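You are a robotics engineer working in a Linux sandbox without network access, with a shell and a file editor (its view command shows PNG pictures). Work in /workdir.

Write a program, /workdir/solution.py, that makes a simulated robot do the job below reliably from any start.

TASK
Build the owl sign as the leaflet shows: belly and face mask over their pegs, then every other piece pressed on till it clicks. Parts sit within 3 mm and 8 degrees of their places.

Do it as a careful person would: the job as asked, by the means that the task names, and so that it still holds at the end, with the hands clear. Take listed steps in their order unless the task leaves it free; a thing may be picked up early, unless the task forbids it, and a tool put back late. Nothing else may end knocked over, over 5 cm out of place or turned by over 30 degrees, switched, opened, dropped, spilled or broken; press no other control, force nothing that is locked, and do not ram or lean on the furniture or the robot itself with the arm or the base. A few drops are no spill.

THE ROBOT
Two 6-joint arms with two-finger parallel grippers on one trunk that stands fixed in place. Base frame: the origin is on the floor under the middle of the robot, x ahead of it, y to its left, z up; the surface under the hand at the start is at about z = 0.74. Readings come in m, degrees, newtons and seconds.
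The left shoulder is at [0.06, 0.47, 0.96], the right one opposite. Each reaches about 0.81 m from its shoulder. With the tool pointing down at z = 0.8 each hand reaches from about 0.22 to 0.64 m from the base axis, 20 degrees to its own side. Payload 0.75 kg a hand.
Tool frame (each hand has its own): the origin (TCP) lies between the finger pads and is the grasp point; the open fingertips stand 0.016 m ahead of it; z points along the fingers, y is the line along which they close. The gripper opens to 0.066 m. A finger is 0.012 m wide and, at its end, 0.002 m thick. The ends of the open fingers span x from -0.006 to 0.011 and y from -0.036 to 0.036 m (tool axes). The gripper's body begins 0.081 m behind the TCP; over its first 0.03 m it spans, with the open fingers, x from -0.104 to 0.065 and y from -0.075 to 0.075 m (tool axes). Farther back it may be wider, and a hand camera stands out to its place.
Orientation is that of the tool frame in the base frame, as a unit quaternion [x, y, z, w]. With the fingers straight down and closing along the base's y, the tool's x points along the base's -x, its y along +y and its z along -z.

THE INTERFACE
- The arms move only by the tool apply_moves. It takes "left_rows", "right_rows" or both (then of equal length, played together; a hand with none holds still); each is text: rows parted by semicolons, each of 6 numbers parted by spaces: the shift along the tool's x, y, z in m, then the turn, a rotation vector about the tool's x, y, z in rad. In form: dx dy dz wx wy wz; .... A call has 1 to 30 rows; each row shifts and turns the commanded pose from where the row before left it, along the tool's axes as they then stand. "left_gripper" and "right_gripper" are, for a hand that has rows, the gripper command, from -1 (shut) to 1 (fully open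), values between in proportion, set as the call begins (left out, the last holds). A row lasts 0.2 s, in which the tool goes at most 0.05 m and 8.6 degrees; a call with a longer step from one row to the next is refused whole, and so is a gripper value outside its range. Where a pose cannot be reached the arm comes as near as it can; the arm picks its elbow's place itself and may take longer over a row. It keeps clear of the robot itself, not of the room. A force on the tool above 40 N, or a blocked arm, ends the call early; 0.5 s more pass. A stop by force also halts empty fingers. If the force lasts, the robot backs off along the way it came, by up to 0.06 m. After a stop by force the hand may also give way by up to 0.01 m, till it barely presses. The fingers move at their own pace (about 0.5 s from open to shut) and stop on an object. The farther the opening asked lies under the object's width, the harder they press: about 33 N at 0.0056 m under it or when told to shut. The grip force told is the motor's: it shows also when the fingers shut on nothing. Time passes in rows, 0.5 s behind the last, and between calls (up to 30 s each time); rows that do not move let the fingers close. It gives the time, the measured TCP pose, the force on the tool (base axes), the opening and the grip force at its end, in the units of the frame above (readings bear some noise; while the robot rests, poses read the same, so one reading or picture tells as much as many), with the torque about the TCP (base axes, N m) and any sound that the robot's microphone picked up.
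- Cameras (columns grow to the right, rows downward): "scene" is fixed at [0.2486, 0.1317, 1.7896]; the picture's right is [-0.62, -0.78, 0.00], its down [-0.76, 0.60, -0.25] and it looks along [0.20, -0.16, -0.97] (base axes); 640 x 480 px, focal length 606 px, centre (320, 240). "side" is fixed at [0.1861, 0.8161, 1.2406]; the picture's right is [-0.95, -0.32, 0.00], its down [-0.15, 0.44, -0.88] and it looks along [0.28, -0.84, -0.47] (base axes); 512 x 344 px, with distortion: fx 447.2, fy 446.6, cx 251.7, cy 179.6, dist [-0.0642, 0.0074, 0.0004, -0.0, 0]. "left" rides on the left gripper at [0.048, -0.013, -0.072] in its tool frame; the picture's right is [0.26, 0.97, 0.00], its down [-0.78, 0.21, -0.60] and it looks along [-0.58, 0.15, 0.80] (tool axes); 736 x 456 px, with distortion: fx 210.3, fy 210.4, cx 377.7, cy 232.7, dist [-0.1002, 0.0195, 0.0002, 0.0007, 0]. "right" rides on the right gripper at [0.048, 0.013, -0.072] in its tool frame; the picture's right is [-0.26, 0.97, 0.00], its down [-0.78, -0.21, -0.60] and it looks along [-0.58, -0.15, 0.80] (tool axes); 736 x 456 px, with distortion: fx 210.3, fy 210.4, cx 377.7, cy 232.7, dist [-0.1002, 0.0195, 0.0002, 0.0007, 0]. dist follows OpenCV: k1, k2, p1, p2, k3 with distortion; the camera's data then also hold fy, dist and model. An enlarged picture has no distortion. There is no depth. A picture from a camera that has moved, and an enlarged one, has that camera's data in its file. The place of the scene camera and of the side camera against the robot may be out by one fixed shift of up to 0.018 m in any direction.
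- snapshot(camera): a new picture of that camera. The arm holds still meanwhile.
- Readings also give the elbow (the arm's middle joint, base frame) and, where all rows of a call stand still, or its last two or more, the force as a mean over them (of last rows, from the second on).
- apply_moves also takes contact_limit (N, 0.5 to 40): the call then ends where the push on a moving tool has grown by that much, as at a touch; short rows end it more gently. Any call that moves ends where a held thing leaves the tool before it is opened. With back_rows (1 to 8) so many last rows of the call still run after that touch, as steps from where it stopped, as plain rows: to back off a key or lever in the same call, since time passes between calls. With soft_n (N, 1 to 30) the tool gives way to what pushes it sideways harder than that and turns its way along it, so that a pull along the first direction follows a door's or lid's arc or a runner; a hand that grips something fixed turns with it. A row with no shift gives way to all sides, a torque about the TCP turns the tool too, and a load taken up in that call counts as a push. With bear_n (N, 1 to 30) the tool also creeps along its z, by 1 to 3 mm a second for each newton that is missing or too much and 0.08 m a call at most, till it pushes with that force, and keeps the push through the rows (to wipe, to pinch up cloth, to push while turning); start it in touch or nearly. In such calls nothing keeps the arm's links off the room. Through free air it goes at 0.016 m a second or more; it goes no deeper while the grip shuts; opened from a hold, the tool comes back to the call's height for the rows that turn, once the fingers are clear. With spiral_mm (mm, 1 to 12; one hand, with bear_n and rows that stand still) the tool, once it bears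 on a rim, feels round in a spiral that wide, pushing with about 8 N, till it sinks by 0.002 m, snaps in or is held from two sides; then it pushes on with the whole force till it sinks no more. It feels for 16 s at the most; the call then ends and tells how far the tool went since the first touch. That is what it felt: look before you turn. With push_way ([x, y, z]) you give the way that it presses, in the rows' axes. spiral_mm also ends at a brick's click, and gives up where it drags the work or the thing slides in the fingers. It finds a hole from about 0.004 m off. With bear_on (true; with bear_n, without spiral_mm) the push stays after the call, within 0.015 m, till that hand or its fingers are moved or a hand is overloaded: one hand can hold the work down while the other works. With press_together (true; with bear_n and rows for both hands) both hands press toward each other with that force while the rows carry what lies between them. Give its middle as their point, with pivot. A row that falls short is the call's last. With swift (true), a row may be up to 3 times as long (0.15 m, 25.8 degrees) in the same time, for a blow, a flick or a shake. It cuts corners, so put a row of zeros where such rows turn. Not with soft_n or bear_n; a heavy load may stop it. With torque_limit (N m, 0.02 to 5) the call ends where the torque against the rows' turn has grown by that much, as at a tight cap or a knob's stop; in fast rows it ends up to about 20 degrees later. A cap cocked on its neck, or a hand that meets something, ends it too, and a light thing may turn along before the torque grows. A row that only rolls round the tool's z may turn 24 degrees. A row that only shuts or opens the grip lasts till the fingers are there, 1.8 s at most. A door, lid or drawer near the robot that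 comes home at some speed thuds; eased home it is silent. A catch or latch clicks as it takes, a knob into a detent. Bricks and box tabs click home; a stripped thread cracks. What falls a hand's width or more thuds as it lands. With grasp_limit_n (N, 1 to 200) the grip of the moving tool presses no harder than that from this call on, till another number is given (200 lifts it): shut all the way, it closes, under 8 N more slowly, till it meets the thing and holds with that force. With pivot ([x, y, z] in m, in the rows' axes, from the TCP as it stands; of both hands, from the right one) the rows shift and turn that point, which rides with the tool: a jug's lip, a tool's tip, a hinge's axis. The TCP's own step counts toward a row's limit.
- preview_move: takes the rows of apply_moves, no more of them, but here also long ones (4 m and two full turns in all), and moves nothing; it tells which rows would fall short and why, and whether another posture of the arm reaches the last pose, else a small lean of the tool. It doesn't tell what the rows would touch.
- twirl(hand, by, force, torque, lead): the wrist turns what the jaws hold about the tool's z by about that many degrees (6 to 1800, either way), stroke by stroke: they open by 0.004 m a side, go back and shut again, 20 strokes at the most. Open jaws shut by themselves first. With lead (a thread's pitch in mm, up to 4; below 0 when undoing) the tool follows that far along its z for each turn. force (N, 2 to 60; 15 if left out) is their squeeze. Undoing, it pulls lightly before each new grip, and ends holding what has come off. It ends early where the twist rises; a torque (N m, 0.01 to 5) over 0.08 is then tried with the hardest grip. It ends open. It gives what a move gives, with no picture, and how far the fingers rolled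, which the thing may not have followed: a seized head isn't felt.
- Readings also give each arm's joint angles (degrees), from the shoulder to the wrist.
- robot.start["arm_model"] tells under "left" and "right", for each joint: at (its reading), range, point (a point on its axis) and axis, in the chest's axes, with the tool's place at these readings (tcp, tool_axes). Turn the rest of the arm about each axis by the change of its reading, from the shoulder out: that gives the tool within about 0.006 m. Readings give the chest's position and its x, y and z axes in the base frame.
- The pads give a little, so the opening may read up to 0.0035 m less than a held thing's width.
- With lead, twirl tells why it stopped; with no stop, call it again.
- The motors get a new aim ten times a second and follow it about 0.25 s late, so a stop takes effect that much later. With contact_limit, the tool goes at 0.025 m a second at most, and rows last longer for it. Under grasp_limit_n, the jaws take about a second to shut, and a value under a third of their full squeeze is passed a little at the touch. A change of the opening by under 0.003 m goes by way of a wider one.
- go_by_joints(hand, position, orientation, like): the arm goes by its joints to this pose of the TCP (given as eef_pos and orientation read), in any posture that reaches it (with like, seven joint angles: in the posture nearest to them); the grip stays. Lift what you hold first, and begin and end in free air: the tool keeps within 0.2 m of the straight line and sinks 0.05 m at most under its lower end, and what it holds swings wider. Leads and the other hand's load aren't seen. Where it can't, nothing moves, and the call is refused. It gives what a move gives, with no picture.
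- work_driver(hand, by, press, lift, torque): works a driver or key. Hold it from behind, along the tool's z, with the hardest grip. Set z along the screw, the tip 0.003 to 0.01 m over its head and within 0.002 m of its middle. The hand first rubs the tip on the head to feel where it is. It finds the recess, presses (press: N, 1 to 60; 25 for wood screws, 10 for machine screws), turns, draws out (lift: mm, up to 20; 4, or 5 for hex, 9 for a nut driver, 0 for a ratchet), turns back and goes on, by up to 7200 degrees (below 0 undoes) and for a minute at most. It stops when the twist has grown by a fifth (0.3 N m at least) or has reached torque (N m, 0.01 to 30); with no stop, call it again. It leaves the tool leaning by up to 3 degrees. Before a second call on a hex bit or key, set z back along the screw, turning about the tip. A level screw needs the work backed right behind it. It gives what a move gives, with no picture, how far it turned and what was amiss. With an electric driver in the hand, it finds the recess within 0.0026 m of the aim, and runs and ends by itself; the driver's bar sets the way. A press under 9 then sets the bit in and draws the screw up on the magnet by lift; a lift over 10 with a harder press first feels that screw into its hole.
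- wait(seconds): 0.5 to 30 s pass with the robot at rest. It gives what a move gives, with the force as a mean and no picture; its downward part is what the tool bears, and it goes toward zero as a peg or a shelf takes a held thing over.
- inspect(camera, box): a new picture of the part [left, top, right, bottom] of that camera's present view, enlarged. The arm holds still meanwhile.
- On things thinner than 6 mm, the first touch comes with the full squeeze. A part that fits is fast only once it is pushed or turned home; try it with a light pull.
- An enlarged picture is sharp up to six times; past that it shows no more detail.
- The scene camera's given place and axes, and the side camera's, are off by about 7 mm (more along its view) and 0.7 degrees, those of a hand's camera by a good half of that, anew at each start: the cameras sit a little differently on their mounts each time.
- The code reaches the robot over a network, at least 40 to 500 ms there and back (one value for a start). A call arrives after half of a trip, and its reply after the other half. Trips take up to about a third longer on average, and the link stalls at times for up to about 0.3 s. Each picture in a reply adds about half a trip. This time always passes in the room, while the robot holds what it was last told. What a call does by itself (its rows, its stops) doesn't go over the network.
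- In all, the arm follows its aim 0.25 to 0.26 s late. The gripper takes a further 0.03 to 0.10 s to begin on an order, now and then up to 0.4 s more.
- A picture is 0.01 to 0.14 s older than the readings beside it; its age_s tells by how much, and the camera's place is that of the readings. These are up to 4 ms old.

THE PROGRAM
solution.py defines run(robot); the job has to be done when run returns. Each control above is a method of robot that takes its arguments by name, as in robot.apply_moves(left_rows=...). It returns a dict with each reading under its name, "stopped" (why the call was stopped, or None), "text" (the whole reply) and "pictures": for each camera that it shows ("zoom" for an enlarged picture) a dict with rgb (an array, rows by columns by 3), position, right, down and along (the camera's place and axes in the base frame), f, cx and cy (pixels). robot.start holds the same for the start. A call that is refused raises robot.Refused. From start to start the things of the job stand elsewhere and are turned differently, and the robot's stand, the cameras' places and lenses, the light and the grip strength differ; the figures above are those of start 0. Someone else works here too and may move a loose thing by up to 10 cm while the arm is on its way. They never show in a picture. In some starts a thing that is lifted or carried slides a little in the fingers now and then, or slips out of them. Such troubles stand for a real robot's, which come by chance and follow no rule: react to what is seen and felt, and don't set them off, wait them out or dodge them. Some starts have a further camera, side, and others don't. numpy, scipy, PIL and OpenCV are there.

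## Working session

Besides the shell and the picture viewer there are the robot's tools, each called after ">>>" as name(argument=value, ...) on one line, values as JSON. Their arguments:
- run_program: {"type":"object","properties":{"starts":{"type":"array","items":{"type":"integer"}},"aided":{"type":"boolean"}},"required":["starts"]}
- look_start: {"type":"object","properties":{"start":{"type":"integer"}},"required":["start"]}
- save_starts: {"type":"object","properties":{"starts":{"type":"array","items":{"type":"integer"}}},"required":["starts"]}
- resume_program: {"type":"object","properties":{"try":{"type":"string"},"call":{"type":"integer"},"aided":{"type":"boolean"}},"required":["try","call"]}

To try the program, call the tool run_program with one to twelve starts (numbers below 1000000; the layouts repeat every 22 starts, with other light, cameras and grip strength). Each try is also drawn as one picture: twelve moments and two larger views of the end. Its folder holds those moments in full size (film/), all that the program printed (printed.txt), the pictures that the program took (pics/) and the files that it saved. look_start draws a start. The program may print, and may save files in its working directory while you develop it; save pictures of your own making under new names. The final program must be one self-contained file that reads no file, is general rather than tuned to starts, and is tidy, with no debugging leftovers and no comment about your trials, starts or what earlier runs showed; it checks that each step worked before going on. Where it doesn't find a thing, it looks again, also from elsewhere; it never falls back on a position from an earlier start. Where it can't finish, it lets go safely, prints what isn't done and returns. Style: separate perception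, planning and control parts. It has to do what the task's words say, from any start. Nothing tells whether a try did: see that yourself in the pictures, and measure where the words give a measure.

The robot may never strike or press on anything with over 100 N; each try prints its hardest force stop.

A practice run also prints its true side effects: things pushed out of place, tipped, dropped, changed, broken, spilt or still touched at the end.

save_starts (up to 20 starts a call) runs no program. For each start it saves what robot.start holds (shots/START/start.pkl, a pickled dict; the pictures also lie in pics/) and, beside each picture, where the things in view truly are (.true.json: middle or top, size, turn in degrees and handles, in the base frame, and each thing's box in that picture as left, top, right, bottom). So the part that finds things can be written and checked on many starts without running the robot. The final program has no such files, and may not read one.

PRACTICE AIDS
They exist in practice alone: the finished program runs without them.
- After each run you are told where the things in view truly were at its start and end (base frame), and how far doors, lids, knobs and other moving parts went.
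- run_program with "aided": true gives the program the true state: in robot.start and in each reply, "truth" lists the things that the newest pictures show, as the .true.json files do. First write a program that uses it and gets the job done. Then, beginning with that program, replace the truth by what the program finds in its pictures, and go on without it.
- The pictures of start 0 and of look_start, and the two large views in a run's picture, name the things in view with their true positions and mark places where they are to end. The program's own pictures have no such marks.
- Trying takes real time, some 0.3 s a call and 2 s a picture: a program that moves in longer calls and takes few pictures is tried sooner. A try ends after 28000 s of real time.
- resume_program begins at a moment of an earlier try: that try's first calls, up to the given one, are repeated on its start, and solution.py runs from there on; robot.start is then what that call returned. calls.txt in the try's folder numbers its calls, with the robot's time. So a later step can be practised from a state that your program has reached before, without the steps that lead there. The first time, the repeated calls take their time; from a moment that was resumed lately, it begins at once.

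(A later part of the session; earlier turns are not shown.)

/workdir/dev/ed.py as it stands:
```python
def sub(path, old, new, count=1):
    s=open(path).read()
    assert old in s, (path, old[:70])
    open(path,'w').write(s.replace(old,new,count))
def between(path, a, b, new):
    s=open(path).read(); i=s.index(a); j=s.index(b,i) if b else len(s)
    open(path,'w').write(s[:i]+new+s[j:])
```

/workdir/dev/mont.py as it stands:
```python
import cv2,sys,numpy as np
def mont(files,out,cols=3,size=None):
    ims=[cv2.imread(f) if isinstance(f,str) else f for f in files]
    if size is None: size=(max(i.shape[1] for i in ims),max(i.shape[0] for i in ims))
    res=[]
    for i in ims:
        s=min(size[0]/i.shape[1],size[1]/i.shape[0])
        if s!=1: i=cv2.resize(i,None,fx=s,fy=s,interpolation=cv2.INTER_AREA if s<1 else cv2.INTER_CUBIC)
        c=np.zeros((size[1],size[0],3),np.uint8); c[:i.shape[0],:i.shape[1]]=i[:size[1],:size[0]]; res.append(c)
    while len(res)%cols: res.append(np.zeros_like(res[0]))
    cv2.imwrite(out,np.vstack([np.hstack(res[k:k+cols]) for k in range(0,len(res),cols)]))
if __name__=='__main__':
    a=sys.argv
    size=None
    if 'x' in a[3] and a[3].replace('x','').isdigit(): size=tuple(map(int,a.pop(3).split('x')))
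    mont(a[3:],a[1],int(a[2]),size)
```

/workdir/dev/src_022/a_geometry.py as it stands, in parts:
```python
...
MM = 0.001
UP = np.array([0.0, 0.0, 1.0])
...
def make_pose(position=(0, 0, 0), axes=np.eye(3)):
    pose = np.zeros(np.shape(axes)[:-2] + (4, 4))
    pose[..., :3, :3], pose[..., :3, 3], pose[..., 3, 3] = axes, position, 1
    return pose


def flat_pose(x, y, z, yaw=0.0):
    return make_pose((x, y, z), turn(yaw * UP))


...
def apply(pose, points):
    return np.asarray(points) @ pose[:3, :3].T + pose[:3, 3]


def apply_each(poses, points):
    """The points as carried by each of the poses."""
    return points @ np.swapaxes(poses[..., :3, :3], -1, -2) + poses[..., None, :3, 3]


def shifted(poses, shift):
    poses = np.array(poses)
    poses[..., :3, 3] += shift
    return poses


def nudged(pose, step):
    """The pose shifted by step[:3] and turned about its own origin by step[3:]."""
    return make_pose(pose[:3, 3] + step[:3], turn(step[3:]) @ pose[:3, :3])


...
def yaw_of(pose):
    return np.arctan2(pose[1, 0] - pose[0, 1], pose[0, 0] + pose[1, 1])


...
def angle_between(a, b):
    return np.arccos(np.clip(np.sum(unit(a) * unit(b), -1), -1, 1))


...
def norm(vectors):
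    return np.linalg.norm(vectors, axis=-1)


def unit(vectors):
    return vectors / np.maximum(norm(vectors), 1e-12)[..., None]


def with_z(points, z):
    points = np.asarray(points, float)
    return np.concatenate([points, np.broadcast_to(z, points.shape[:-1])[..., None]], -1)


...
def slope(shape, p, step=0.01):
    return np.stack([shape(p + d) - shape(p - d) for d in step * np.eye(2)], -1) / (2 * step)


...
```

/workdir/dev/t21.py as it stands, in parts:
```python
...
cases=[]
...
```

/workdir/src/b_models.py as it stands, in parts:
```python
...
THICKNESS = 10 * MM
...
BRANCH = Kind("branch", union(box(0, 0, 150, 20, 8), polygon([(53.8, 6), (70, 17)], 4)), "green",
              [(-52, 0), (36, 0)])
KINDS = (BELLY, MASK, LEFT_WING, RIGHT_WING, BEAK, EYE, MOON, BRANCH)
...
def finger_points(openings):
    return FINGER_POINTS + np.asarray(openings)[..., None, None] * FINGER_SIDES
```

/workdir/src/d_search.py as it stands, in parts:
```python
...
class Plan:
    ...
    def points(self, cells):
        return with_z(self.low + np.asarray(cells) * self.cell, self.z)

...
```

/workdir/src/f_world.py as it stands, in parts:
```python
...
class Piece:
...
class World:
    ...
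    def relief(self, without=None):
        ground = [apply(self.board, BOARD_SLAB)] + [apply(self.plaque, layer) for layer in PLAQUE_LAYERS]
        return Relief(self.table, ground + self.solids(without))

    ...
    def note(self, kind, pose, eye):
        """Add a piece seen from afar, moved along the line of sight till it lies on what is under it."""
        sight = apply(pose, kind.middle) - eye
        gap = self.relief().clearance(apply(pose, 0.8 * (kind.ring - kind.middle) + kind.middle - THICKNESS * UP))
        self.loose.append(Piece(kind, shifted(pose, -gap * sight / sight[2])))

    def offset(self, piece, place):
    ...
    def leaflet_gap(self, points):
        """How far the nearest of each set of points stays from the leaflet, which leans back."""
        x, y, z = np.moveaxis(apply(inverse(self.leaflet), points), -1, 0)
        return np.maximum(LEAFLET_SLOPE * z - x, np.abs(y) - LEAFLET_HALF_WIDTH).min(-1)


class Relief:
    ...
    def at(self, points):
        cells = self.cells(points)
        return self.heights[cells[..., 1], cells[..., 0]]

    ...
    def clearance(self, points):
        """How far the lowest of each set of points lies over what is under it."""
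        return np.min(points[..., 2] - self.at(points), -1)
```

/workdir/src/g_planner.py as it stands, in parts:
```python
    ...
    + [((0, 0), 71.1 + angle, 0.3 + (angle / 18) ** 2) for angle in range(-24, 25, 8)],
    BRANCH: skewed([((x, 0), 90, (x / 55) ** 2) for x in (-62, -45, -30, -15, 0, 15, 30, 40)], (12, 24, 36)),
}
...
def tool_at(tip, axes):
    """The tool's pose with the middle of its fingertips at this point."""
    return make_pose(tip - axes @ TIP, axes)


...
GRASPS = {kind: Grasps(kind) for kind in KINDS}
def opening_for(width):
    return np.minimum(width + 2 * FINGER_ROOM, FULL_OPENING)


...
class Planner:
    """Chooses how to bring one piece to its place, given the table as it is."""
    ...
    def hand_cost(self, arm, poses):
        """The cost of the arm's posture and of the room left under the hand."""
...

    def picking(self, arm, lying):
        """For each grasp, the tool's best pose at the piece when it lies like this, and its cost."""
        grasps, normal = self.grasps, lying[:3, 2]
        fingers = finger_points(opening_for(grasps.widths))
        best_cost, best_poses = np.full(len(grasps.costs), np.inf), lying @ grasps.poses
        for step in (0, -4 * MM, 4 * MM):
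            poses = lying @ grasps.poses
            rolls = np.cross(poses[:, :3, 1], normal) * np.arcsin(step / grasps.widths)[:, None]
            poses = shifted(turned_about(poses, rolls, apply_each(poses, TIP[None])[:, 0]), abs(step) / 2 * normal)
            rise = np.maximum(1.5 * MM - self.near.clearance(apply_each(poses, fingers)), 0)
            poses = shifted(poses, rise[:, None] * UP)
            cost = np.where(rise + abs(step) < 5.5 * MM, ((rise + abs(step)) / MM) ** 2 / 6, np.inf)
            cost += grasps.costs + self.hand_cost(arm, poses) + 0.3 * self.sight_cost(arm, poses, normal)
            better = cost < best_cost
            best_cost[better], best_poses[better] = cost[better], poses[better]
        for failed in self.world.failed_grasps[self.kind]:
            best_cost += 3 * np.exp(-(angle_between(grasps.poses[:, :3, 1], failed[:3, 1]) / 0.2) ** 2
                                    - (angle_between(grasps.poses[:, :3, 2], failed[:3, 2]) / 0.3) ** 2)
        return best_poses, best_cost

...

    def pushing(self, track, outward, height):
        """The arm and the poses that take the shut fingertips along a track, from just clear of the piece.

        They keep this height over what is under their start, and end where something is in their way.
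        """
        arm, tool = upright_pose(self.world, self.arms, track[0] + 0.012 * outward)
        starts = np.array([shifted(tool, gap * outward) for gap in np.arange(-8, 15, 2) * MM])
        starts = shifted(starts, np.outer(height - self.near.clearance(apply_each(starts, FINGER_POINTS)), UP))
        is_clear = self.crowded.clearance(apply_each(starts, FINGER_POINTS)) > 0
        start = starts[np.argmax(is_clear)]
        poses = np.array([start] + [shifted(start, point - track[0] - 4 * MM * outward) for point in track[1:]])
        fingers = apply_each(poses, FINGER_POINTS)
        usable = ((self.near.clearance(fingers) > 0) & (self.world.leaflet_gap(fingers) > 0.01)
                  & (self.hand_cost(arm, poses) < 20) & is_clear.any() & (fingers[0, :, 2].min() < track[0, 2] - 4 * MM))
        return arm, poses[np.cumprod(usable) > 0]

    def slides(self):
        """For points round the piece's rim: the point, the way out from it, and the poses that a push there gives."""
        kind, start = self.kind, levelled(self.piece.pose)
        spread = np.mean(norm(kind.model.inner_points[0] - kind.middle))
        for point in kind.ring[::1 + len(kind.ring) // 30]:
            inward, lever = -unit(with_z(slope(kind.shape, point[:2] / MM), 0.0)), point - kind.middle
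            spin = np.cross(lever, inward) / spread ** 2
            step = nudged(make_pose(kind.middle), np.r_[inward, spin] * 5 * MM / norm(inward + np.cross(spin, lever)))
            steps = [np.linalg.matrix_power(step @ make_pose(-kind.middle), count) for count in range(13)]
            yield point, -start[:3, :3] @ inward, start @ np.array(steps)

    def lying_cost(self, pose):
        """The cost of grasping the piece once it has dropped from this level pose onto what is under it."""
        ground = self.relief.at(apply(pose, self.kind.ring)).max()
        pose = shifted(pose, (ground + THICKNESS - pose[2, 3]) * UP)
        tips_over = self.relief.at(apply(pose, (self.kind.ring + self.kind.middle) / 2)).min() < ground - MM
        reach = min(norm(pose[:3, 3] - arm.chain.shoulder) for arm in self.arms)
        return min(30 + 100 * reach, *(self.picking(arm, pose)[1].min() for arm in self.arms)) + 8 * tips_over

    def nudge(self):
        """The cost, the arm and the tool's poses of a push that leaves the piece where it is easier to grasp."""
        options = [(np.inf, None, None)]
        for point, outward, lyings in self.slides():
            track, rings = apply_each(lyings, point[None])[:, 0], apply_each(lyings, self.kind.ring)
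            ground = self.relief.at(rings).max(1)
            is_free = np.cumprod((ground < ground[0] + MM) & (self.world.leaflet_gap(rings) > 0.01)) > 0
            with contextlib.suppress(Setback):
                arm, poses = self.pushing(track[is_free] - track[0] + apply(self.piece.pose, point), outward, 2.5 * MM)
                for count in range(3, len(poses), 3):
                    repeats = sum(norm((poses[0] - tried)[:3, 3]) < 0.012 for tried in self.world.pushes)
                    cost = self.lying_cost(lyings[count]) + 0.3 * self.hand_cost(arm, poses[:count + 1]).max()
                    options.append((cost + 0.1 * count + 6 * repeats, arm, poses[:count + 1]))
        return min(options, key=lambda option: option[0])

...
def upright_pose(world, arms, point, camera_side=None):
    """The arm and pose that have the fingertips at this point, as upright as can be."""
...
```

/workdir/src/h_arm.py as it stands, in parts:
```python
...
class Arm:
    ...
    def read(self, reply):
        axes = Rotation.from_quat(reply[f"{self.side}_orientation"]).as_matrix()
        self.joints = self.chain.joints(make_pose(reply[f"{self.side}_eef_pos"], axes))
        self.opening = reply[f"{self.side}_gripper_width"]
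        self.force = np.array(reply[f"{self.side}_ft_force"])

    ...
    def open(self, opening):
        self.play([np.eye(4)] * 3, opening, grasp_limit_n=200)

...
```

```bash
cd /workdir && cat > dev/lg.sh <<'E'
#!/bin/bash
# lg.sh DIR from to [regex]
awk -v a=$2 -v b=$3 '$1>=a && $1<=b' runs/$1/out.txt | sed -E 's/ +/ /g; s/\[ /[/g' | grep -E "${4:-.}" | cut -c1-${5:-190}
E
chmod +x dev/lg.sh; dev/lg.sh 023_start5 44 129 'patches|find|push|piece|pick|load|SETB|lower|TEXT' ; echo; dev/lg.sh 023_start18 44 85 'costs|nudge|push|piece|pick|load|SETB|lower|TEXT'; dev/lg.sh 023_start18 85 400 'nudge|push<prepare p' | head; for s in 12 19; do echo; dev/lg.sh 023_start$s 44 200 'nudge|mv . push|piece|pick|load|SETB|TEXT' | tail -8; done
```

```text
 68 112.8 pick belly cost 4.5 left q [-23. 18. 136. -19. 27. 123.] tip [-0.1 -0.9 -5.6] lean 10 w 52.3 0.5s
 68 112.8 pick face mask cost 4.5 left q [-6. 57. 58. -15. 47. -132.] tip [27.5 -0.7 -6.3] lean -20 w 53.0 0.4s
 68 112.8 pick left wing cost 0.0 left q [-22. 48. 72. -1. 58. 56.] tip [0.7 6. -8. ] lean 1 w 33.8 0.2s
 68 112.8 pick right wing cost 4.4 right q [52. 26. 118. -24. 29. 91.] tip [-0.7 6.4 -7.6] lean 14 w 33.8 0.6s
 68 112.8 pick eye cost 4.2 right q [38. 55. 58. 9. 53. 153.] tip [1.3 -0. -6.7] lean -15 w 37.0 0.8s
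 68 112.8 pick eye cost 2.3 right q [30. 55. 66. 44. 48. 93.] tip [2.1 1.2 -5.1] lean -36 w 37.0 0.3s
 68 112.8 pick moon cost 3.2 left q [-20. 37. 101. -35. 52. -58.] tip [4.5 1.4 -5.5] lean -29 w 33.8 0.4s
 68 112.8 pick branch cost 0.6 right q [41. 43. 85. -18. 36. -130.] tip [13.4 0. -6.3] lean -21 w 20.0 0.3s
 77 112.8 patches [[343.2 -65.9 756. ]
 80 149.0 find note_pieces<search<locate
 84 164.1 find note_pieces<search<locate
 86 169.8 find note_pieces<search<locate beak 0.85 [341.5 -64.8 751.3] t90 n[-1. 0.1 -0. ]
 87 172.8 mv r travel<push<prepare p [334.3 -66.1 801.1] err [-0.5 -2.1 -2. -0.5 0.4 0.1] F [-1.6 -1.7 0.9] w 0.1
 88 174.2 mv r approach<push<prepare p [335. -61.1 795. ] err [0.3 2.9 2.9 0.5 -0.2 -0.1] F [-0.1 -0.5 0.5] w 0.1
 89 175.6 cr r approach<push err [-0.1 2.2 2.9 0.4 -0.1 -0.1] F [-0.3 0.5 0.5] w 0.1
 90 176.8 cr r approach<push err [-0.1 -0.7 -0. -0.3 -0.1 0.1] F [-0.3 -1.2 0.5] w 0.1
 91 178.1 cr r lower<push err [-0.5 -2.1 7.4 -0.7 0.1 0.1] F [-0.7 -1.4 1.4] w 0.1
 92 179.3 cr r lower<push err [-0.2 0.2 3.2 -0.1 0.1 -0.1] F [-1.4 -0.5 1.3] w 0.1
 93 180.5 cr r lower<push err [-0.1 -0. -1.1 -0.2 0.1 -0.1] F [0.2 -1.3 0.6] w 0.1
 93 180.5 lower push left -1.1
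 94 184.9 mv r push<prepare<go p [365.4 -65.6 774.4] err [-4.8 1.3 1.3 -0. 0.6 0.2] F [-2.3 -2.1 3.3] w 0.1
 96 188.1 mv r rise<push<prepare p [367.3 -68.9 798.7] err [1.4 -3.4 -5.7 -0.5 0.2 -0.3] F [0.4 -0.2 -1.6] w 0.1
 106 194.2 pick beak cost 1.6 left q [-71. 60. 52. 27. 59. -84.] tip [-1. 5.5 -5.9] lean 24 w 21.2 0.0s
 109 211.2 piece beak see_piece<size_up<prepare merit 0.87 moved [-0.3 1.3 0.2 -0.1 1.1 0.1] at [352.1 -63.8 755.2] tilt 48.1 0.2s
 109 211.2 pick beak cost 1.4 left q [-71. 60. 52. 26. 59. -83.] tip [-1. 5.5 -5.9] lean 23 w 21.2 0.0s
 114 218.0 cr l lower<take err [-1.1 0.2 1.1 0.1 0.2 -0.1] F [0. 0.9 0.8] w 31.2
 115 219.0 cr l lower<take err [-1.2 0. -0. 0.1 0.2 -0.2] F [-0.8 1.3 0.5] w 31.2
 115 219.0 lower take left -0.0
 116 220.2 cr l lower<take err [-0.6 0.6 -0.9 0.3 0.3 -0.2] F [-1.4 3.7 1.5] w 31.2
 116 220.2 lower take left -0.9
 120 226.4 load beak sup 1.00 n 45 e 0.15 moved [0.3 0.3 0.4 -0.5 -1.7 -0.2] tilt 49.7 tip [0. 7.2 -6.6] 0.1s
 123 231.6 cr l lower<lay_down err [-0.7 0.4 3.3 0.1 0.1 0.1] F [-1.8 5.7 1.4] w 20.2
 124 232.8 cr l lower<lay_down err [-0.4 -0.4 0.2 -0. 0.1 0.1] F [-1.5 4. 1.1] w 20.2
 124 232.8 lower lay_down left 0.2

 47 110.2 pick belly cost 3.0 left q [-9. 42. 89. -19. 74. -29.] tip [-0.3 2.2 -4. ] lean -29 w 52.3 0.1s
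 47 110.2 pick face mask cost 5.8 left q [-36. 48. 78. 37. 41. 102.] tip [-26.7 0.1 -5.5] lean -31 w 54.0 0.4s
 47 110.2 pick left wing cost 4.0 right q [57. 53. 64. 2. 61. -11.] tip [0.7 6.4 -7.6] lean 0 w 33.8 0.5s
 47 110.2 pick right wing cost 5.8 right q [50. 27. 114. 2. 36. 44.] tip [-0.7 4.7 -6.7] lean -3 w 33.8 0.4s
 47 110.2 pick beak cost 5.3 right q [26. 55. 59. 10. 56. 133.] tip [-1.3 4.8 -6.7] lean -14 w 21.2 0.5s
 47 110.2 pick eye cost 5.4 right q [24. 25. 121. 0. 36. 10.] tip [-0.4 0.1 -7.6] lean -5 w 37.0 0.6s
 47 110.2 pick eye cost 2.7 right q [10. 38. 107. 24. 63. 25.] tip [-1.2 2.1 -5.1] lean -36 w 37.0 0.2s
 47 110.2 pick moon cost 9.0 left q [-12. 53. 63. -1. 55. -4.] tip [5. -2.6 -7.1] lean 10 w 28.8 0.5s
 47 110.2 pick branch cost inf 0.2s
 47 110.2 costs [3. 5.8 4. 5.8 5.3 5.4 2.7 9. inf]
 51 110.2 pick branch cost inf 0.3s
 54 142.9 piece branch see_piece<size_up<prepare merit 0.94 moved [-0.2 -5.1 4.2 0.3 -3.4 -0. ] at [711.4 -210.6 754.9] tilt 0.6 0.2s
 54 142.9 pick branch cost inf 0.3s
 54 142.9 nudge branch 10.8 right [733.6 -293.3 745.4] [691.6 -269. 745.4] lean 35
 56 155.6 mv r travel<push<prepare p [726.6 -294.2 793.2] err [-0.5 0.8 3. 0. 0. -0. ] F [-1.9 -0.2 0.7] w 0.1
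 57 157.1 mv r approach<push<prepare p [726.2 -295.4 776.2] err [-0.9 -0.3 -3. -0.2 0.3 -0.2] F [-4.5 -1.3 0.7] w 0.1
 58 158.2 cr r approach<push err [0. -0.3 2.8 -0.2 0.2 -0.2] F [-6. -1.3 1.8] w 0.1
 59 159.5 cr r lower<push err [2.8 0.3 12.8 0.2 -0.9 0.3] F [1.7 0.9 1.6] w 0.1
 60 160.8 cr r lower<push err [0. -0.9 6.7 -0. -0.3 0.1] F [-3. -1.9 0.4] w 0.1
 61 162.1 cr r lower<push err [-1. -1.4 0.2 -0.2 0.2 0.1] F [-5.6 -2.8 2.5] w 0.1
 61 162.1 lower push left 0.2
 62 168.8 mv r push<prepare<go p [688.2 -277.1 759.8] err [3.2 -6.4 -0.4 -0. -0.3 -0.3] F [6.5 0.5 -1.6] w 0.1
 64 172.2 mv r rise<push<prepare p [685.4 -274.2 784.7] err [-2.5 2.7 -5.1 -0.2 0.4 0.2] F [4.2 1.1 -2.2] w 0.1
 69 177.3 pick branch cost inf 0.2s
 72 194.8 piece branch see_piece<size_up<prepare merit 0.94 moved [-0.2 -5. 4.1 0.4 -3.5 -0. ] at [711.4 -210.5 754.8] tilt 0.6 0.2s
 72 194.8 pick branch cost inf 0.2s
 72 194.8 nudge branch 16.9 right [733.6 -293.2 745.4] [691.6 -268.9 745.4] lean 35
 74 206.9 mv r travel<push<prepare p [729.4 -294.9 790.6] err [2.3 0.1 0.4 0.1 -0.1 0.4] F [-7.2 -1.7 0.6] w 0.1
 75 208.4 mv r approach<push<prepare p [727.4 -296.1 781.1] err [0.3 -1.2 1.9 -0.1 -0.1 -0.4] F [-0.3 -0.9 2.6] w 0.1
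 76 209.7 cr r approach<push err [-0.4 1.1 1.9 0.2 0. -0.1] F [-3. -1.4 1.5] w 0.1
 77 211.1 cr r lower<push err [-0.9 1. 7. 0.1 0.1 0.1] F [-4.3 -1.1 1.7] w 0.1
 78 212.4 cr r lower<push err [-0.6 0.9 3.1 -0. 0.1 0. ] F [-5.6 -0.7 0.6] w 0.1
 79 213.7 cr r lower<push err [-0.3 0.1 1.3 0. 0.1 0.3] F [-6.1 -1.3 2.3] w 0.1
 80 214.8 cr r lower<push err [0.7 -0.9 1.1 -0. -0.1 0.1] F [-3.1 -0.8 0.8] w 0.1
 81 215.9 cr r lower<push err [0.7 -0.8 -0.3 0.1 -0. 0.2] F [-6.6 -1.6 3. ] w 0.1
 81 215.9 lower push left -0.3
 82 222.6 mv r push<prepare<go p [687.8 -278. 759.9] err [2.7 -7.4 -0.3 -0.2 -0.5 -0.5] F [6.4 1.1 -0.8] w 0.1
 84 226.2 mv r rise<push<prepare p [684. -272.8 783.3] err [-2. 0.9 -6.3 -0. 1. 0.5] F [2.3 1.7 -1.8] w 0.1
 92 249.0 nudge branch 22.9 right [734.6 -294.4 745.4] [692.6 -270. 745.4] lean 35
 94 261.5 mv r travel<push<prepare p [729.3 -296.9 791.4] err [1.1 -0.8 1.2 0.3 -0.1 -0. ] F [-3.7 -1.2 1.1] w 0.0
 95 263.0 mv r approach<push<prepare p [729.8 -297.5 782.1] err [1.7 -1.4 2.9 0. -0.4 0. ] F [-1.8 -0.3 0.4] w 0.0
 104 280.6 mv r rise<push<prepare p [685. -272.3 786. ] err [-1.9 0.7 -3.8 -0. 0.6 0.2] F [5. 1.7 -2.3] w 0.0
 112 305.0 nudge branch 28.8 right [733.5 -293. 745.4] [691.4 -268.7 745.4] lean 35
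 114 317.7 mv r travel<push<prepare p [727.7 -295. 790.4] err [0.7 -0.3 0.2 -0.2 0.1 -0.2] F [-4.4 -2.1 1. ] w 0.0
 115 319.1 mv r approach<push<prepare p [727.7 -294.5 778.1] err [0.7 0.2 -1.1 0.1 -0.1 0.1] F [2.3 1.2 -0.6] w 0.0
 122 334.3 mv r rise<push<prepare p [684.2 -271.9 786.1] err [-4. 6.4 -3.6 0.1 0.4 0.6] F [5.8 2.6 -2.8] w 0.0
 134 366.3 nudge branch 34.8 right [733.4 -293. 745.4] [691.4 -268.7 745.4] lean 35
 136 379.4 mv r travel<push<prepare p [727.4 -295. 790.9] err [0.4 -0.3 0.7 0.1 0. -0.1] F [-6.7 -0.9 2.2] w 0.0

 56 148.7 piece face mask see_piece<size_up<prepare merit 0.91 moved [0.8 1.1 -0.9 0.4 1. -0. ] at [654.3 181.9 755. ] tilt 8.1 0.2s
 56 148.7 pick face mask cost inf 0.1s
 56 148.7 nudge face mask 5.4 left [620.4 127.3 754. ] [673.2 162.5 754. ] lean 30
 65 179.7 mv l push<prepare<go p [667.7 166.3 766.5] err [-0.8 1.1 -2.9 0.4 0.5 0.1] F [-1.5 -0.3 1.1] w 0.0
 72 188.8 pick face mask cost 7.4 left q [-20. 59. 61. -31. 25. 37.] tip [30.9 1.3 -4.8] lean 41 w 53.0 0.3s
 75 205.3 piece face mask see_piece<size_up<prepare merit 0.85 moved [0.7 0.8 -1.4 -0.1 1. -0.3] at [665.5 221.2 749.2] tilt 0.2 1.5s
 75 205.3 pick face mask cost 7.3 left q [-20. 60. 59. -30. 27. 36.] tip [30.9 1.3 -4.6] lean 40 w 53.0 0.4s
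 85 222.3 load face mask sup 0.81 n 269 e 0.20 moved [0.2 -2.2 -0. -0.2 0.1 -0.4] tilt 0.1 tip [29.3 1.2 -5.3] 2.7s

 64 142.8 pick face mask cost inf 0.1s
 64 142.8 nudge face mask 7.0 left [740. 239.2 745.7] [699.2 212. 745.7] lean 40
 74 171.2 mv l push<prepare<go p [698.8 226.1 764.4] err [7.3 12. 4.5 0.2 -0.8 1. ] F [6.2 -0.5 0.1] w 0.0
 83 179.8 pick face mask cost 17.6 left q [-31. 65. 43. 27. 49. 115.] tip [-30.7 1.5 -3.5] lean -31 w 53.0 0.3s
 86 196.7 piece face mask see_piece<size_up<prepare merit 0.94 moved [0.9 0.1 -0.8 -0. 1. -0.1] at [662.1 161.2 758.8] tilt 0.2 0.2s
 86 196.7 pick face mask cost 18.8 left q [-30. 66. 41. 25. 51. 117.] tip [-30.7 1.5 -3.1] lean -30 w 53.0 0.6s
 86 196.7 nudge face mask 2.7 left [681.5 110.7 754.7] [629.1 144.7 754.7] lean 40
 95 213.2 load face mask sup 0.83 n 221 e 0.09 moved [-1.5 1.5 0.4 0. 0.1 -0.9] tilt 1.0 tip [-29.4 2.1 -4.5] 2.6s
```

```bash
cd /workdir && cat > dev/t22.py <<'E'
exec(open('/workdir/dev/lib.py').read())
rows=[]
for d in sorted(glob.glob(f'runs/{sys.argv[1]}_start*')):
    for e in pickle.load(open(d+'/dump.pkl','rb')):
        if not e['tag'].startswith('piece'): continue
        k=next(k for k in KINDS if e['tag'].endswith(k.name)); c=apply(e['pose'],np.r_[(k.ring.min(0)+k.ring.max(0))[:2]/2,-.005])
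        T=[t for t in e['truth'] if k.name in t['name'] and norm(np.array(t['centre'])[:2]-c[:2])<.03]
        if not T or T[0]['centre'][2]>.757: continue
        eye=e['view']['pose'][:3,3]; side=1 if abs(eye[1]-.47)<abs(eye[1]+.47) else -1
        rows.append((norm(c[:2]-(.06,.47*side)),(c[2]-T[0]['centre'][2])*1e3,k.radius,int(d.split('start')[1])))
R=np.array(rows)
for a in np.arange(.25,.75,.05):
    m=(R[:,0]>a)&(R[:,0]<a+.05)
    if m.any(): print(f'{a:.2f}',m.sum(),np.percentile(R[m,1],[0,25,50,75,100]).round(1))
for s in np.unique(R[:,3]): print(int(s),np.sort(R[R[:,3]==s,1]).round(0))
E
python3 dev/t22.py 022
```

```text
0.25 3 [-1.1 -0.4  0.3  0.3  0.4]
0.30 6 [-1.2 -0.9 -0.7 -0.3  0.3]
0.35 18 [-1.2 -0.3 -0.1  0.   0.8]
0.40 30 [-3.4 -0.8 -0.5  0.1  1. ]
0.45 48 [-1.5 -0.3 -0.1  0.5  3. ]
0.50 23 [-2.7 -0.6  0.3  0.9  3.1]
0.55 15 [-1.4 -1.   0.   1.   2. ]
0.60 11 [-3.  -0.9 -0.7 -0.1  1.8]
0.65 12 [-1.7 -0.9 -0.3  0.3  1.6]
0.70 5 [-1.3 -0.9 -0.8  1.8  1.9]
440 [-3. -3. -3.]
441 [-1. -1. -1. -1. -1. -0. -0. -0. -0. -0.  0.  0.]
443 [-2. -1. -1. -1. -1. -1. -1. -0. -0. -0. -0.  0.  0.  1.]
444 [-1. -1. -1. -1. -1. -1. -1. -0. -0. -0.  0.  1.  1.  1.]
446 [-1. -0. -0. -0. -0. -0. -0.  0.  0.  0.  0.  0.  0.  0.  1.  2.  2.  2.  3.]
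449 [-3. -3. -1. -1. -1. -0. -0. -0.  0.  0.  1.  1.  1.]
450 [-2. -1. -1. -1. -1. -1. -1. -1. -0.  0.  1.  1.  1.  2.]
454 [-1. -1. -1. -1. -1. -1. -0. -0. -0. -0.  0.  0.  0.  1.  1.  2.]
455 [-1. -1. -0. -0. -0. -0. -0. -0. -0. -0. -0. -0.  0.  0.  0.  0.  0.  0.  0.  1.  1.  1.  1.  1.  1.  2.  2.  3.  3.]
457 [-1. -1. -1. -1. -1. -0. -0. -0. -0. -0.  0.  0.  0.  0.]
460 [-1. -1. -1. -1. -0.  0.  0.  0.  1.  2.  2.]
461 [-1. -1. -1. -1. -1. -0. -0. -0.  0.  1.  1.  1.]
```

```bash
cd /workdir && python3 - <<'E'
exec(open('dev/ed.py').read())
f='src/f_world.py'
sub(f,'''        gap = self.relief().clearance(apply(pose, 0.8 * (kind.ring - kind.middle) + kind.middle - THICKNESS * UP))
        self.loose.append(Piece(kind, shifted(pose, -gap * sight / sight[2])))
''','''        self.loose.append(Piece(kind, shifted(pose, -self.relief().gap_under(kind, pose) * sight / sight[2])))
''')
sub(f,'''        return np.min(points[..., 2] - self.at(points), -1)
''','''        return np.min(points[..., 2] - self.at(points), -1)

    def gap_under(self, kind, pose):
        return self.clearance(apply(pose, 0.8 * kind.ring + 0.2 * kind.middle - THICKNESS * UP))
''')
f='src/g_planner.py'
sub(f,'''    def picking(self, arm, lying):''','''    def height_error(self, lying):
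        """How much higher the arm sees things near the piece than they are known to be."""
        return np.clip(self.relief.gap_under(self.kind, lying), -2 * MM, 5 * MM)

    def picking(self, arm, lying):''')
sub(f,'''        fingers = finger_points(opening_for(grasps.widths))
''','''        fingers, least = finger_points(opening_for(grasps.widths)), 1.5 * MM + self.height_error(lying)
''')
sub(f,'rise = np.maximum(1.5 * MM - self.near','rise = np.maximum(least - self.near')
sub(f,'''        arm, tool = upright_pose(self.world, self.arms, track[0] + 0.012 * outward)
''','''        arm, tool = upright_pose(self.world, self.arms, track[0] + 0.012 * outward)
        height += self.height_error(self.piece.pose)
''')
between(f,'        for point in kind.ring[::1 + len(kind.ring) // 30]:','            step = nudged(make_pose(kind.middle)','''        normals = unit(with_z(slope(kind.shape, kind.ring[:, :2] / MM), 0.0))
        is_broad = np.all([angle_between(normals, np.roll(normals, step, 0)) < 0.5 for step in range(-3, 4)], 0)
        for index in np.flatnonzero(is_broad)[::1 + is_broad.sum() // 24]:
            point, inward, lever = kind.ring[index], -normals[index], kind.ring[index] - kind.middle
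            spin = np.cross(lever, inward) / spread ** 2
''')
between(f,'    def lying_cost(','    def nudge(','''    def lying_cost(self, pose):
        """The cost of grasping the piece once it has dropped from this level pose onto what is under it.

        Where there is no grasp, it is the lower the nearer the piece is, and the better it is turned for one.
        """
        ground = self.relief.at(apply(pose, self.kind.ring)).max()
        pose = shifted(pose, (ground + THICKNESS - pose[2, 3]) * UP)
        tips_over = self.relief.at(apply(pose, (self.kind.ring + self.kind.middle) / 2)).min() < ground - MM
        reach = min((pose[:3, 3] - arm.chain.shoulder for arm in self.arms), key=norm)
        crossness = np.min(np.abs((pose @ self.grasps.poses)[:, :3, 1] @ unit(reach)) + 0.1 * self.grasps.costs)
        return 8 * tips_over + min(100 * norm(reach) + 30 * crossness,
                                   *(self.picking(arm, pose)[1].min() for arm in self.arms))

''')
sub(f,'6 * repeats','100 * repeats')
sub(f,'(12, 24, 36))','(12, 24, 36, 48))')
E
python3 dev/t13.py 18; python3 dev/t21.py >/dev/null
```

```text
18 bel:l2(-25) fac:l5(-30) lef:r4R(-0) rig:r5R(-0) bea:r5R(-10) eye:r5R(-0) eye:r3(-40) moo:l8R(10) **branch NONE pickinf place0**  4.2s
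```

View /workdir/view/m.png

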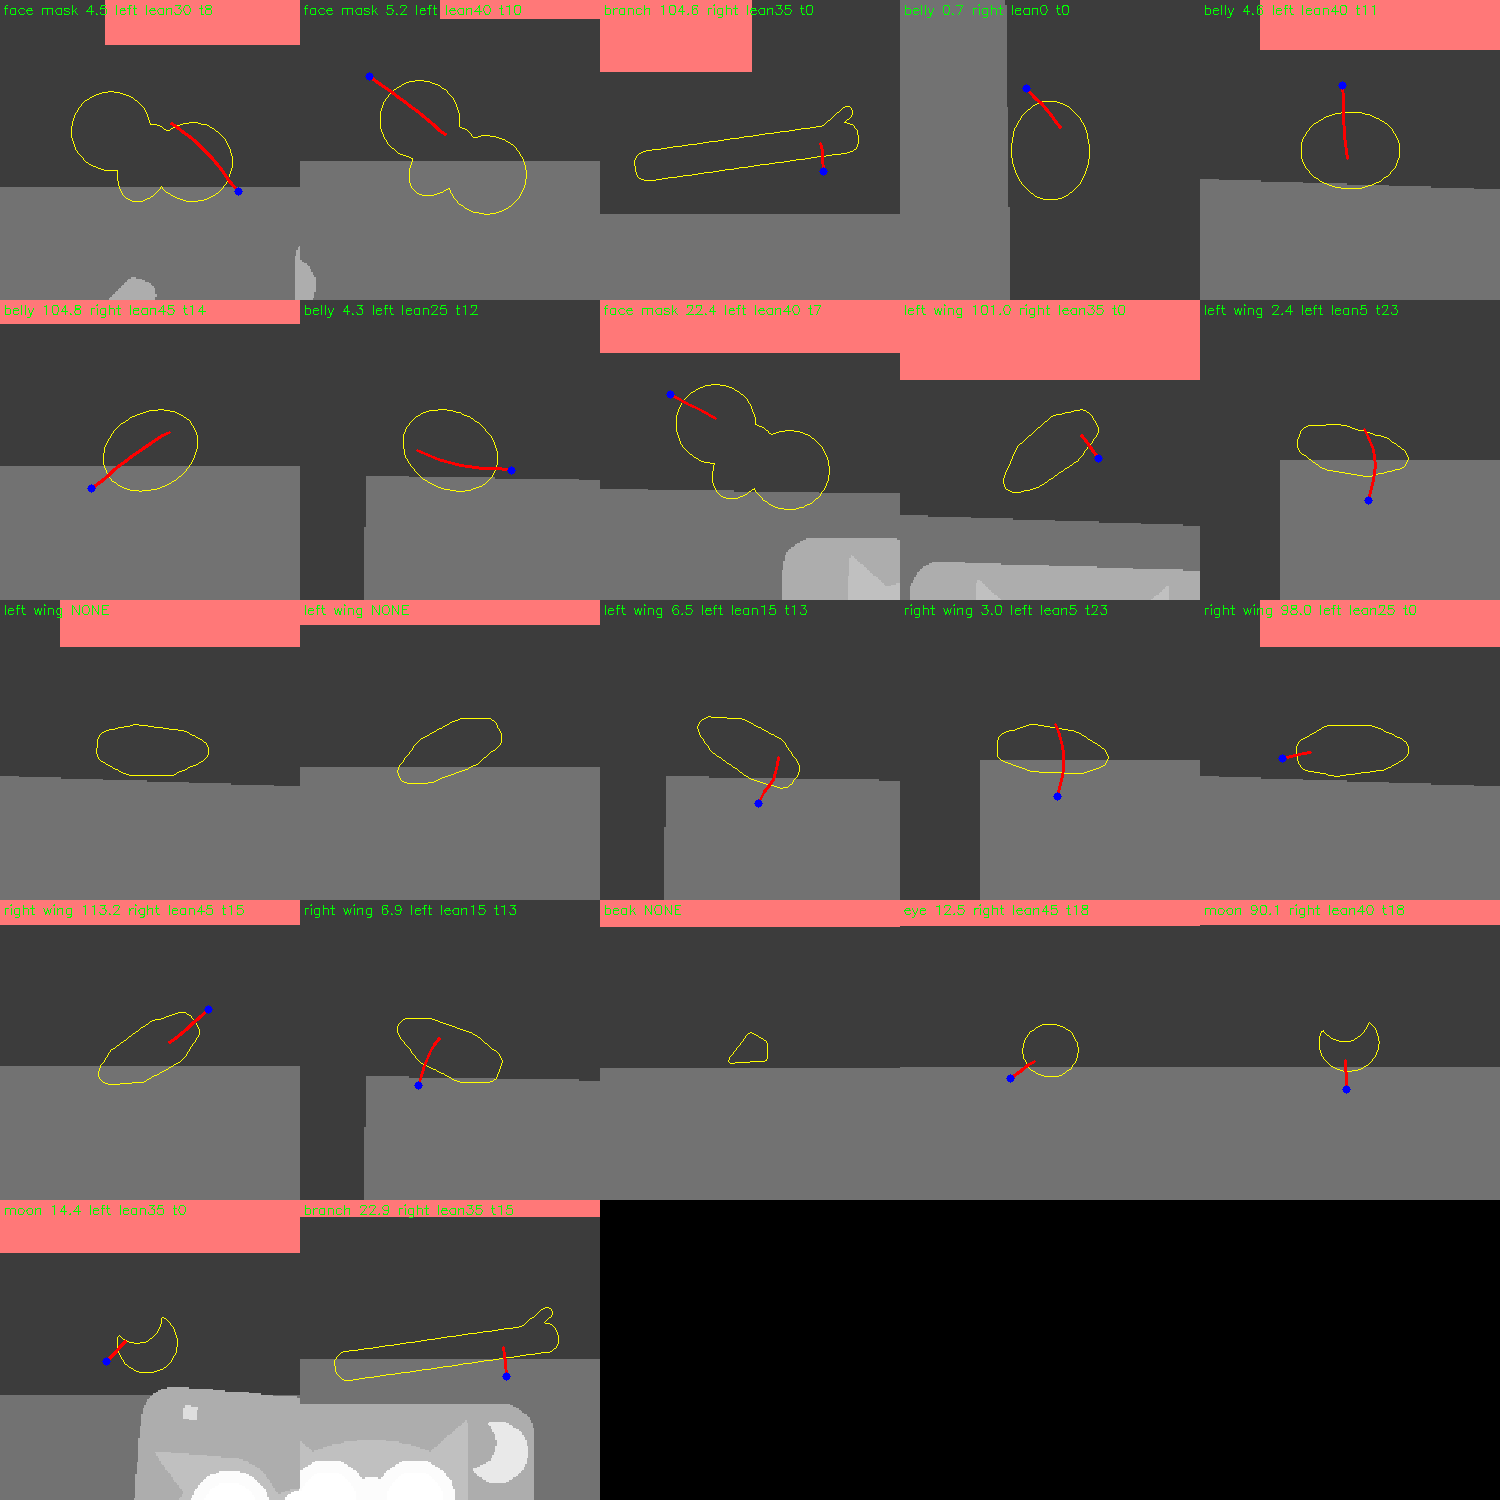

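```bash
cd /workdir && cat > /tmp/a.py <<'E'
exec(open('/workdir/dev/t21.py').read().split('try: raw')[0])
W,p,place=cases[2]; P=Planner(W,arms,p,place)
for point,outward,ly in P.slides():
    track,rings=apply_each(ly,point[None])[:,0],apply_each(ly,p.kind.ring); g=P.relief.at(rings).max(1); free=np.cumprod((g<g[0]+MM)&(W.leaflet_gap(rings)>.01))>0
    try:
        a,tool=upright_pose(W,arms,track[0]+.012*outward); a,poses=P.pushing(track[free],outward,.0025)
        print(point[:2]*1e3,free.sum(),len(poses),f'hand {P.hand_cost(a,tool[None])[0]:.1f} lean {np.degrees(np.arcsin(-tool[2,0])):.0f}',[f'{np.degrees(yaw_of(ly[c])):.0f}:{P.lying_cost(ly[c]):.0f}' for c in range(3,len(poses),2)])
    except Setback as e: print(point[:2]*1e3,free.sum(),e)
print(len(GRASPS[BRANCH].costs), np.unique(np.round(np.degrees(np.arctan2(GRASPS[BRANCH].poses[:,1,1],GRASPS[BRANCH].poses[:,0,1])%np.pi)),return_counts=True))
for y in range(-82,-130,-6):
    print(y,P.lying_cost(flat_pose(*p.pose[:3,3],np.radians(y))))
E
python3 /tmp/a.py
```

```text
[-63.4  10. ] 5 no arm reaches there
[-51.33  10.  ] 4 no arm reaches there
[-39.27  10.  ] 4 no arm reaches there
[-27.21  10.  ] 3 no arm reaches there
[-15.15  10.  ] 3 no arm reaches there
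[-3.08 10.  ] 4 no arm reaches there
[ 8.98 10.  ] 7 0 hand 7.6 lean 50 []
[21.04 10.  ] 6 0 hand 7.3 lean 50 []
[33.1 10. ] 6 0 hand 4.8 lean 45 []
[45.17 10.  ] 7 0 hand 4.4 lean 45 []
[ 61.1 -10. ] 10 3 hand 1.1 lean -30 []
[ 49.04 -10.  ] 9 5 hand 0.4 lean -35 ['-71:103']
[ 36.98 -10.  ] 8 4 hand 0.5 lean -35 ['-71:104']
[ 24.92 -10.  ] 7 4 hand 0.6 lean -35 ['-72:104']
[ 12.85 -10.  ] 7 3 hand 0.8 lean -35 []
[  0.79 -10.  ] 7 3 hand 0.9 lean -35 []
[-11.27 -10.  ] 7 2 hand 1.2 lean -35 []
[-23.33 -10.  ] 7 2 hand 1.7 lean -35 []
[-35.4 -10. ] 7 1 hand 2.3 lean -35 []
[-47.46 -10.  ] 8 0 hand 3.6 lean -40 []
[-59.52 -10.  ] 9 0 hand 4.0 lean -40 []
2690 (array([ 42.,  54.,  66.,  78.,  90., 102., 114., 126., 138.]), array([258, 304, 304, 304, 304, 304, 304, 304, 304]))
-82 102.00520939588117
-88 25.09179350131222
-94 18.032695126365923
-100 13.878475474824997
-106 11.63128990552308
-112 9.18339304818826
-118 14.397618849777796
-124 13.405117330941273
```

```bash
cd /workdir && python3 - <<'E'
exec(open('dev/ed.py').read())
f='src/g_planner.py'
sub(f,'''        arm, tool = upright_pose(self.world, self.arms, track[0] + 0.012 * outward)
        height += self.height_error(self.piece.pose)
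        starts = np.array([shifted(tool, gap * outward) for gap in np.arange(-8, 15, 2) * MM])
''','''        farthest = max([track[0] + 0.025 * outward, *track[:7]], key=lambda point: norm(self.reach(point)))
        arm, tool = upright_pose(self.world, self.arms, farthest)
        height += self.height_error(self.piece.pose)
        starts = np.array([tool_at(track[0] + gap * outward, tool[:3, :3]) for gap in np.arange(4, 37, 2) * MM])
''')
sub(f,'''        reach = min((pose[:3, 3] - arm.chain.shoulder for arm in self.arms), key=norm)
''','''        reach = self.reach(pose[:3, 3])
''')
sub(f,'''    def pushing(self''','''    def reach(self, point):
        """The way from the nearer shoulder to the point."""
        return min((point - arm.chain.shoulder for arm in self.arms), key=norm)

    def pushing(self''')
E
python3 /tmp/a.py | head -14;  python3 dev/t21.py | tr '\n' ';'
```

```text
[-63.4  10. ] 5 no arm reaches there
[-51.33  10.  ] 4 no arm reaches there
[-39.27  10.  ] 4 no arm reaches there
[-27.21  10.  ] 3 no arm reaches there
[-15.15  10.  ] 3 no arm reaches there
[-3.08 10.  ] 4 no arm reaches there
[ 8.98 10.  ] 7 no arm reaches there
[21.04 10.  ] 6 no arm reaches there
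[33.1 10. ] 6 no arm reaches there
[45.17 10.  ] 7 no arm reaches there
[ 61.1 -10. ] 10 0 hand 1.1 lean -30 []
[ 49.04 -10.  ] 9 0 hand 0.4 lean -35 []
[ 36.98 -10.  ] 8 8 hand 0.5 lean -35 ['-71:104', '-63:104', '-56:104']
[ 24.92 -10.  ] 7 7 hand 0.6 lean -35 ['-72:104', '-65:105']
face mask 4.4 left lean30 t8 4.6s;face mask 5.2 left lean40 t10 3.4s;branch 105.2 right lean45 t0 1.7s;belly 0.7 right lean0 t0 2.1s;belly 3.0 left lean35 t11 4.3s;belly 102.5 right lean50 t14 1.7s;belly 2.9 left lean35 t12 4.7s;face mask 23.2 left lean40 t7 1.8s;left wing 101.8 right lean40 t0 0.9s;left wing 1.2 left lean15 t23 5.3s;left wing NONE 0.8s;left wing NONE 0.7s;left wing 2.5 left lean25 t13 5.2s;right wing 1.6 left lean15 t23 5.0s;right wing 97.6 left lean30 t0 1.4s;right wing 113.2 right lean45 t15 1.1s;right wing 2.4 left lean25 t13 5.5s;beak NONE 0.6s;eye 10.0 right lean50 t18 2.0s;moon 11.6 right lean50 t18 1.1s;moon 11.8 left lean45 t0 1.1s;branch 22.7 right lean45 t15 2.3s;
```

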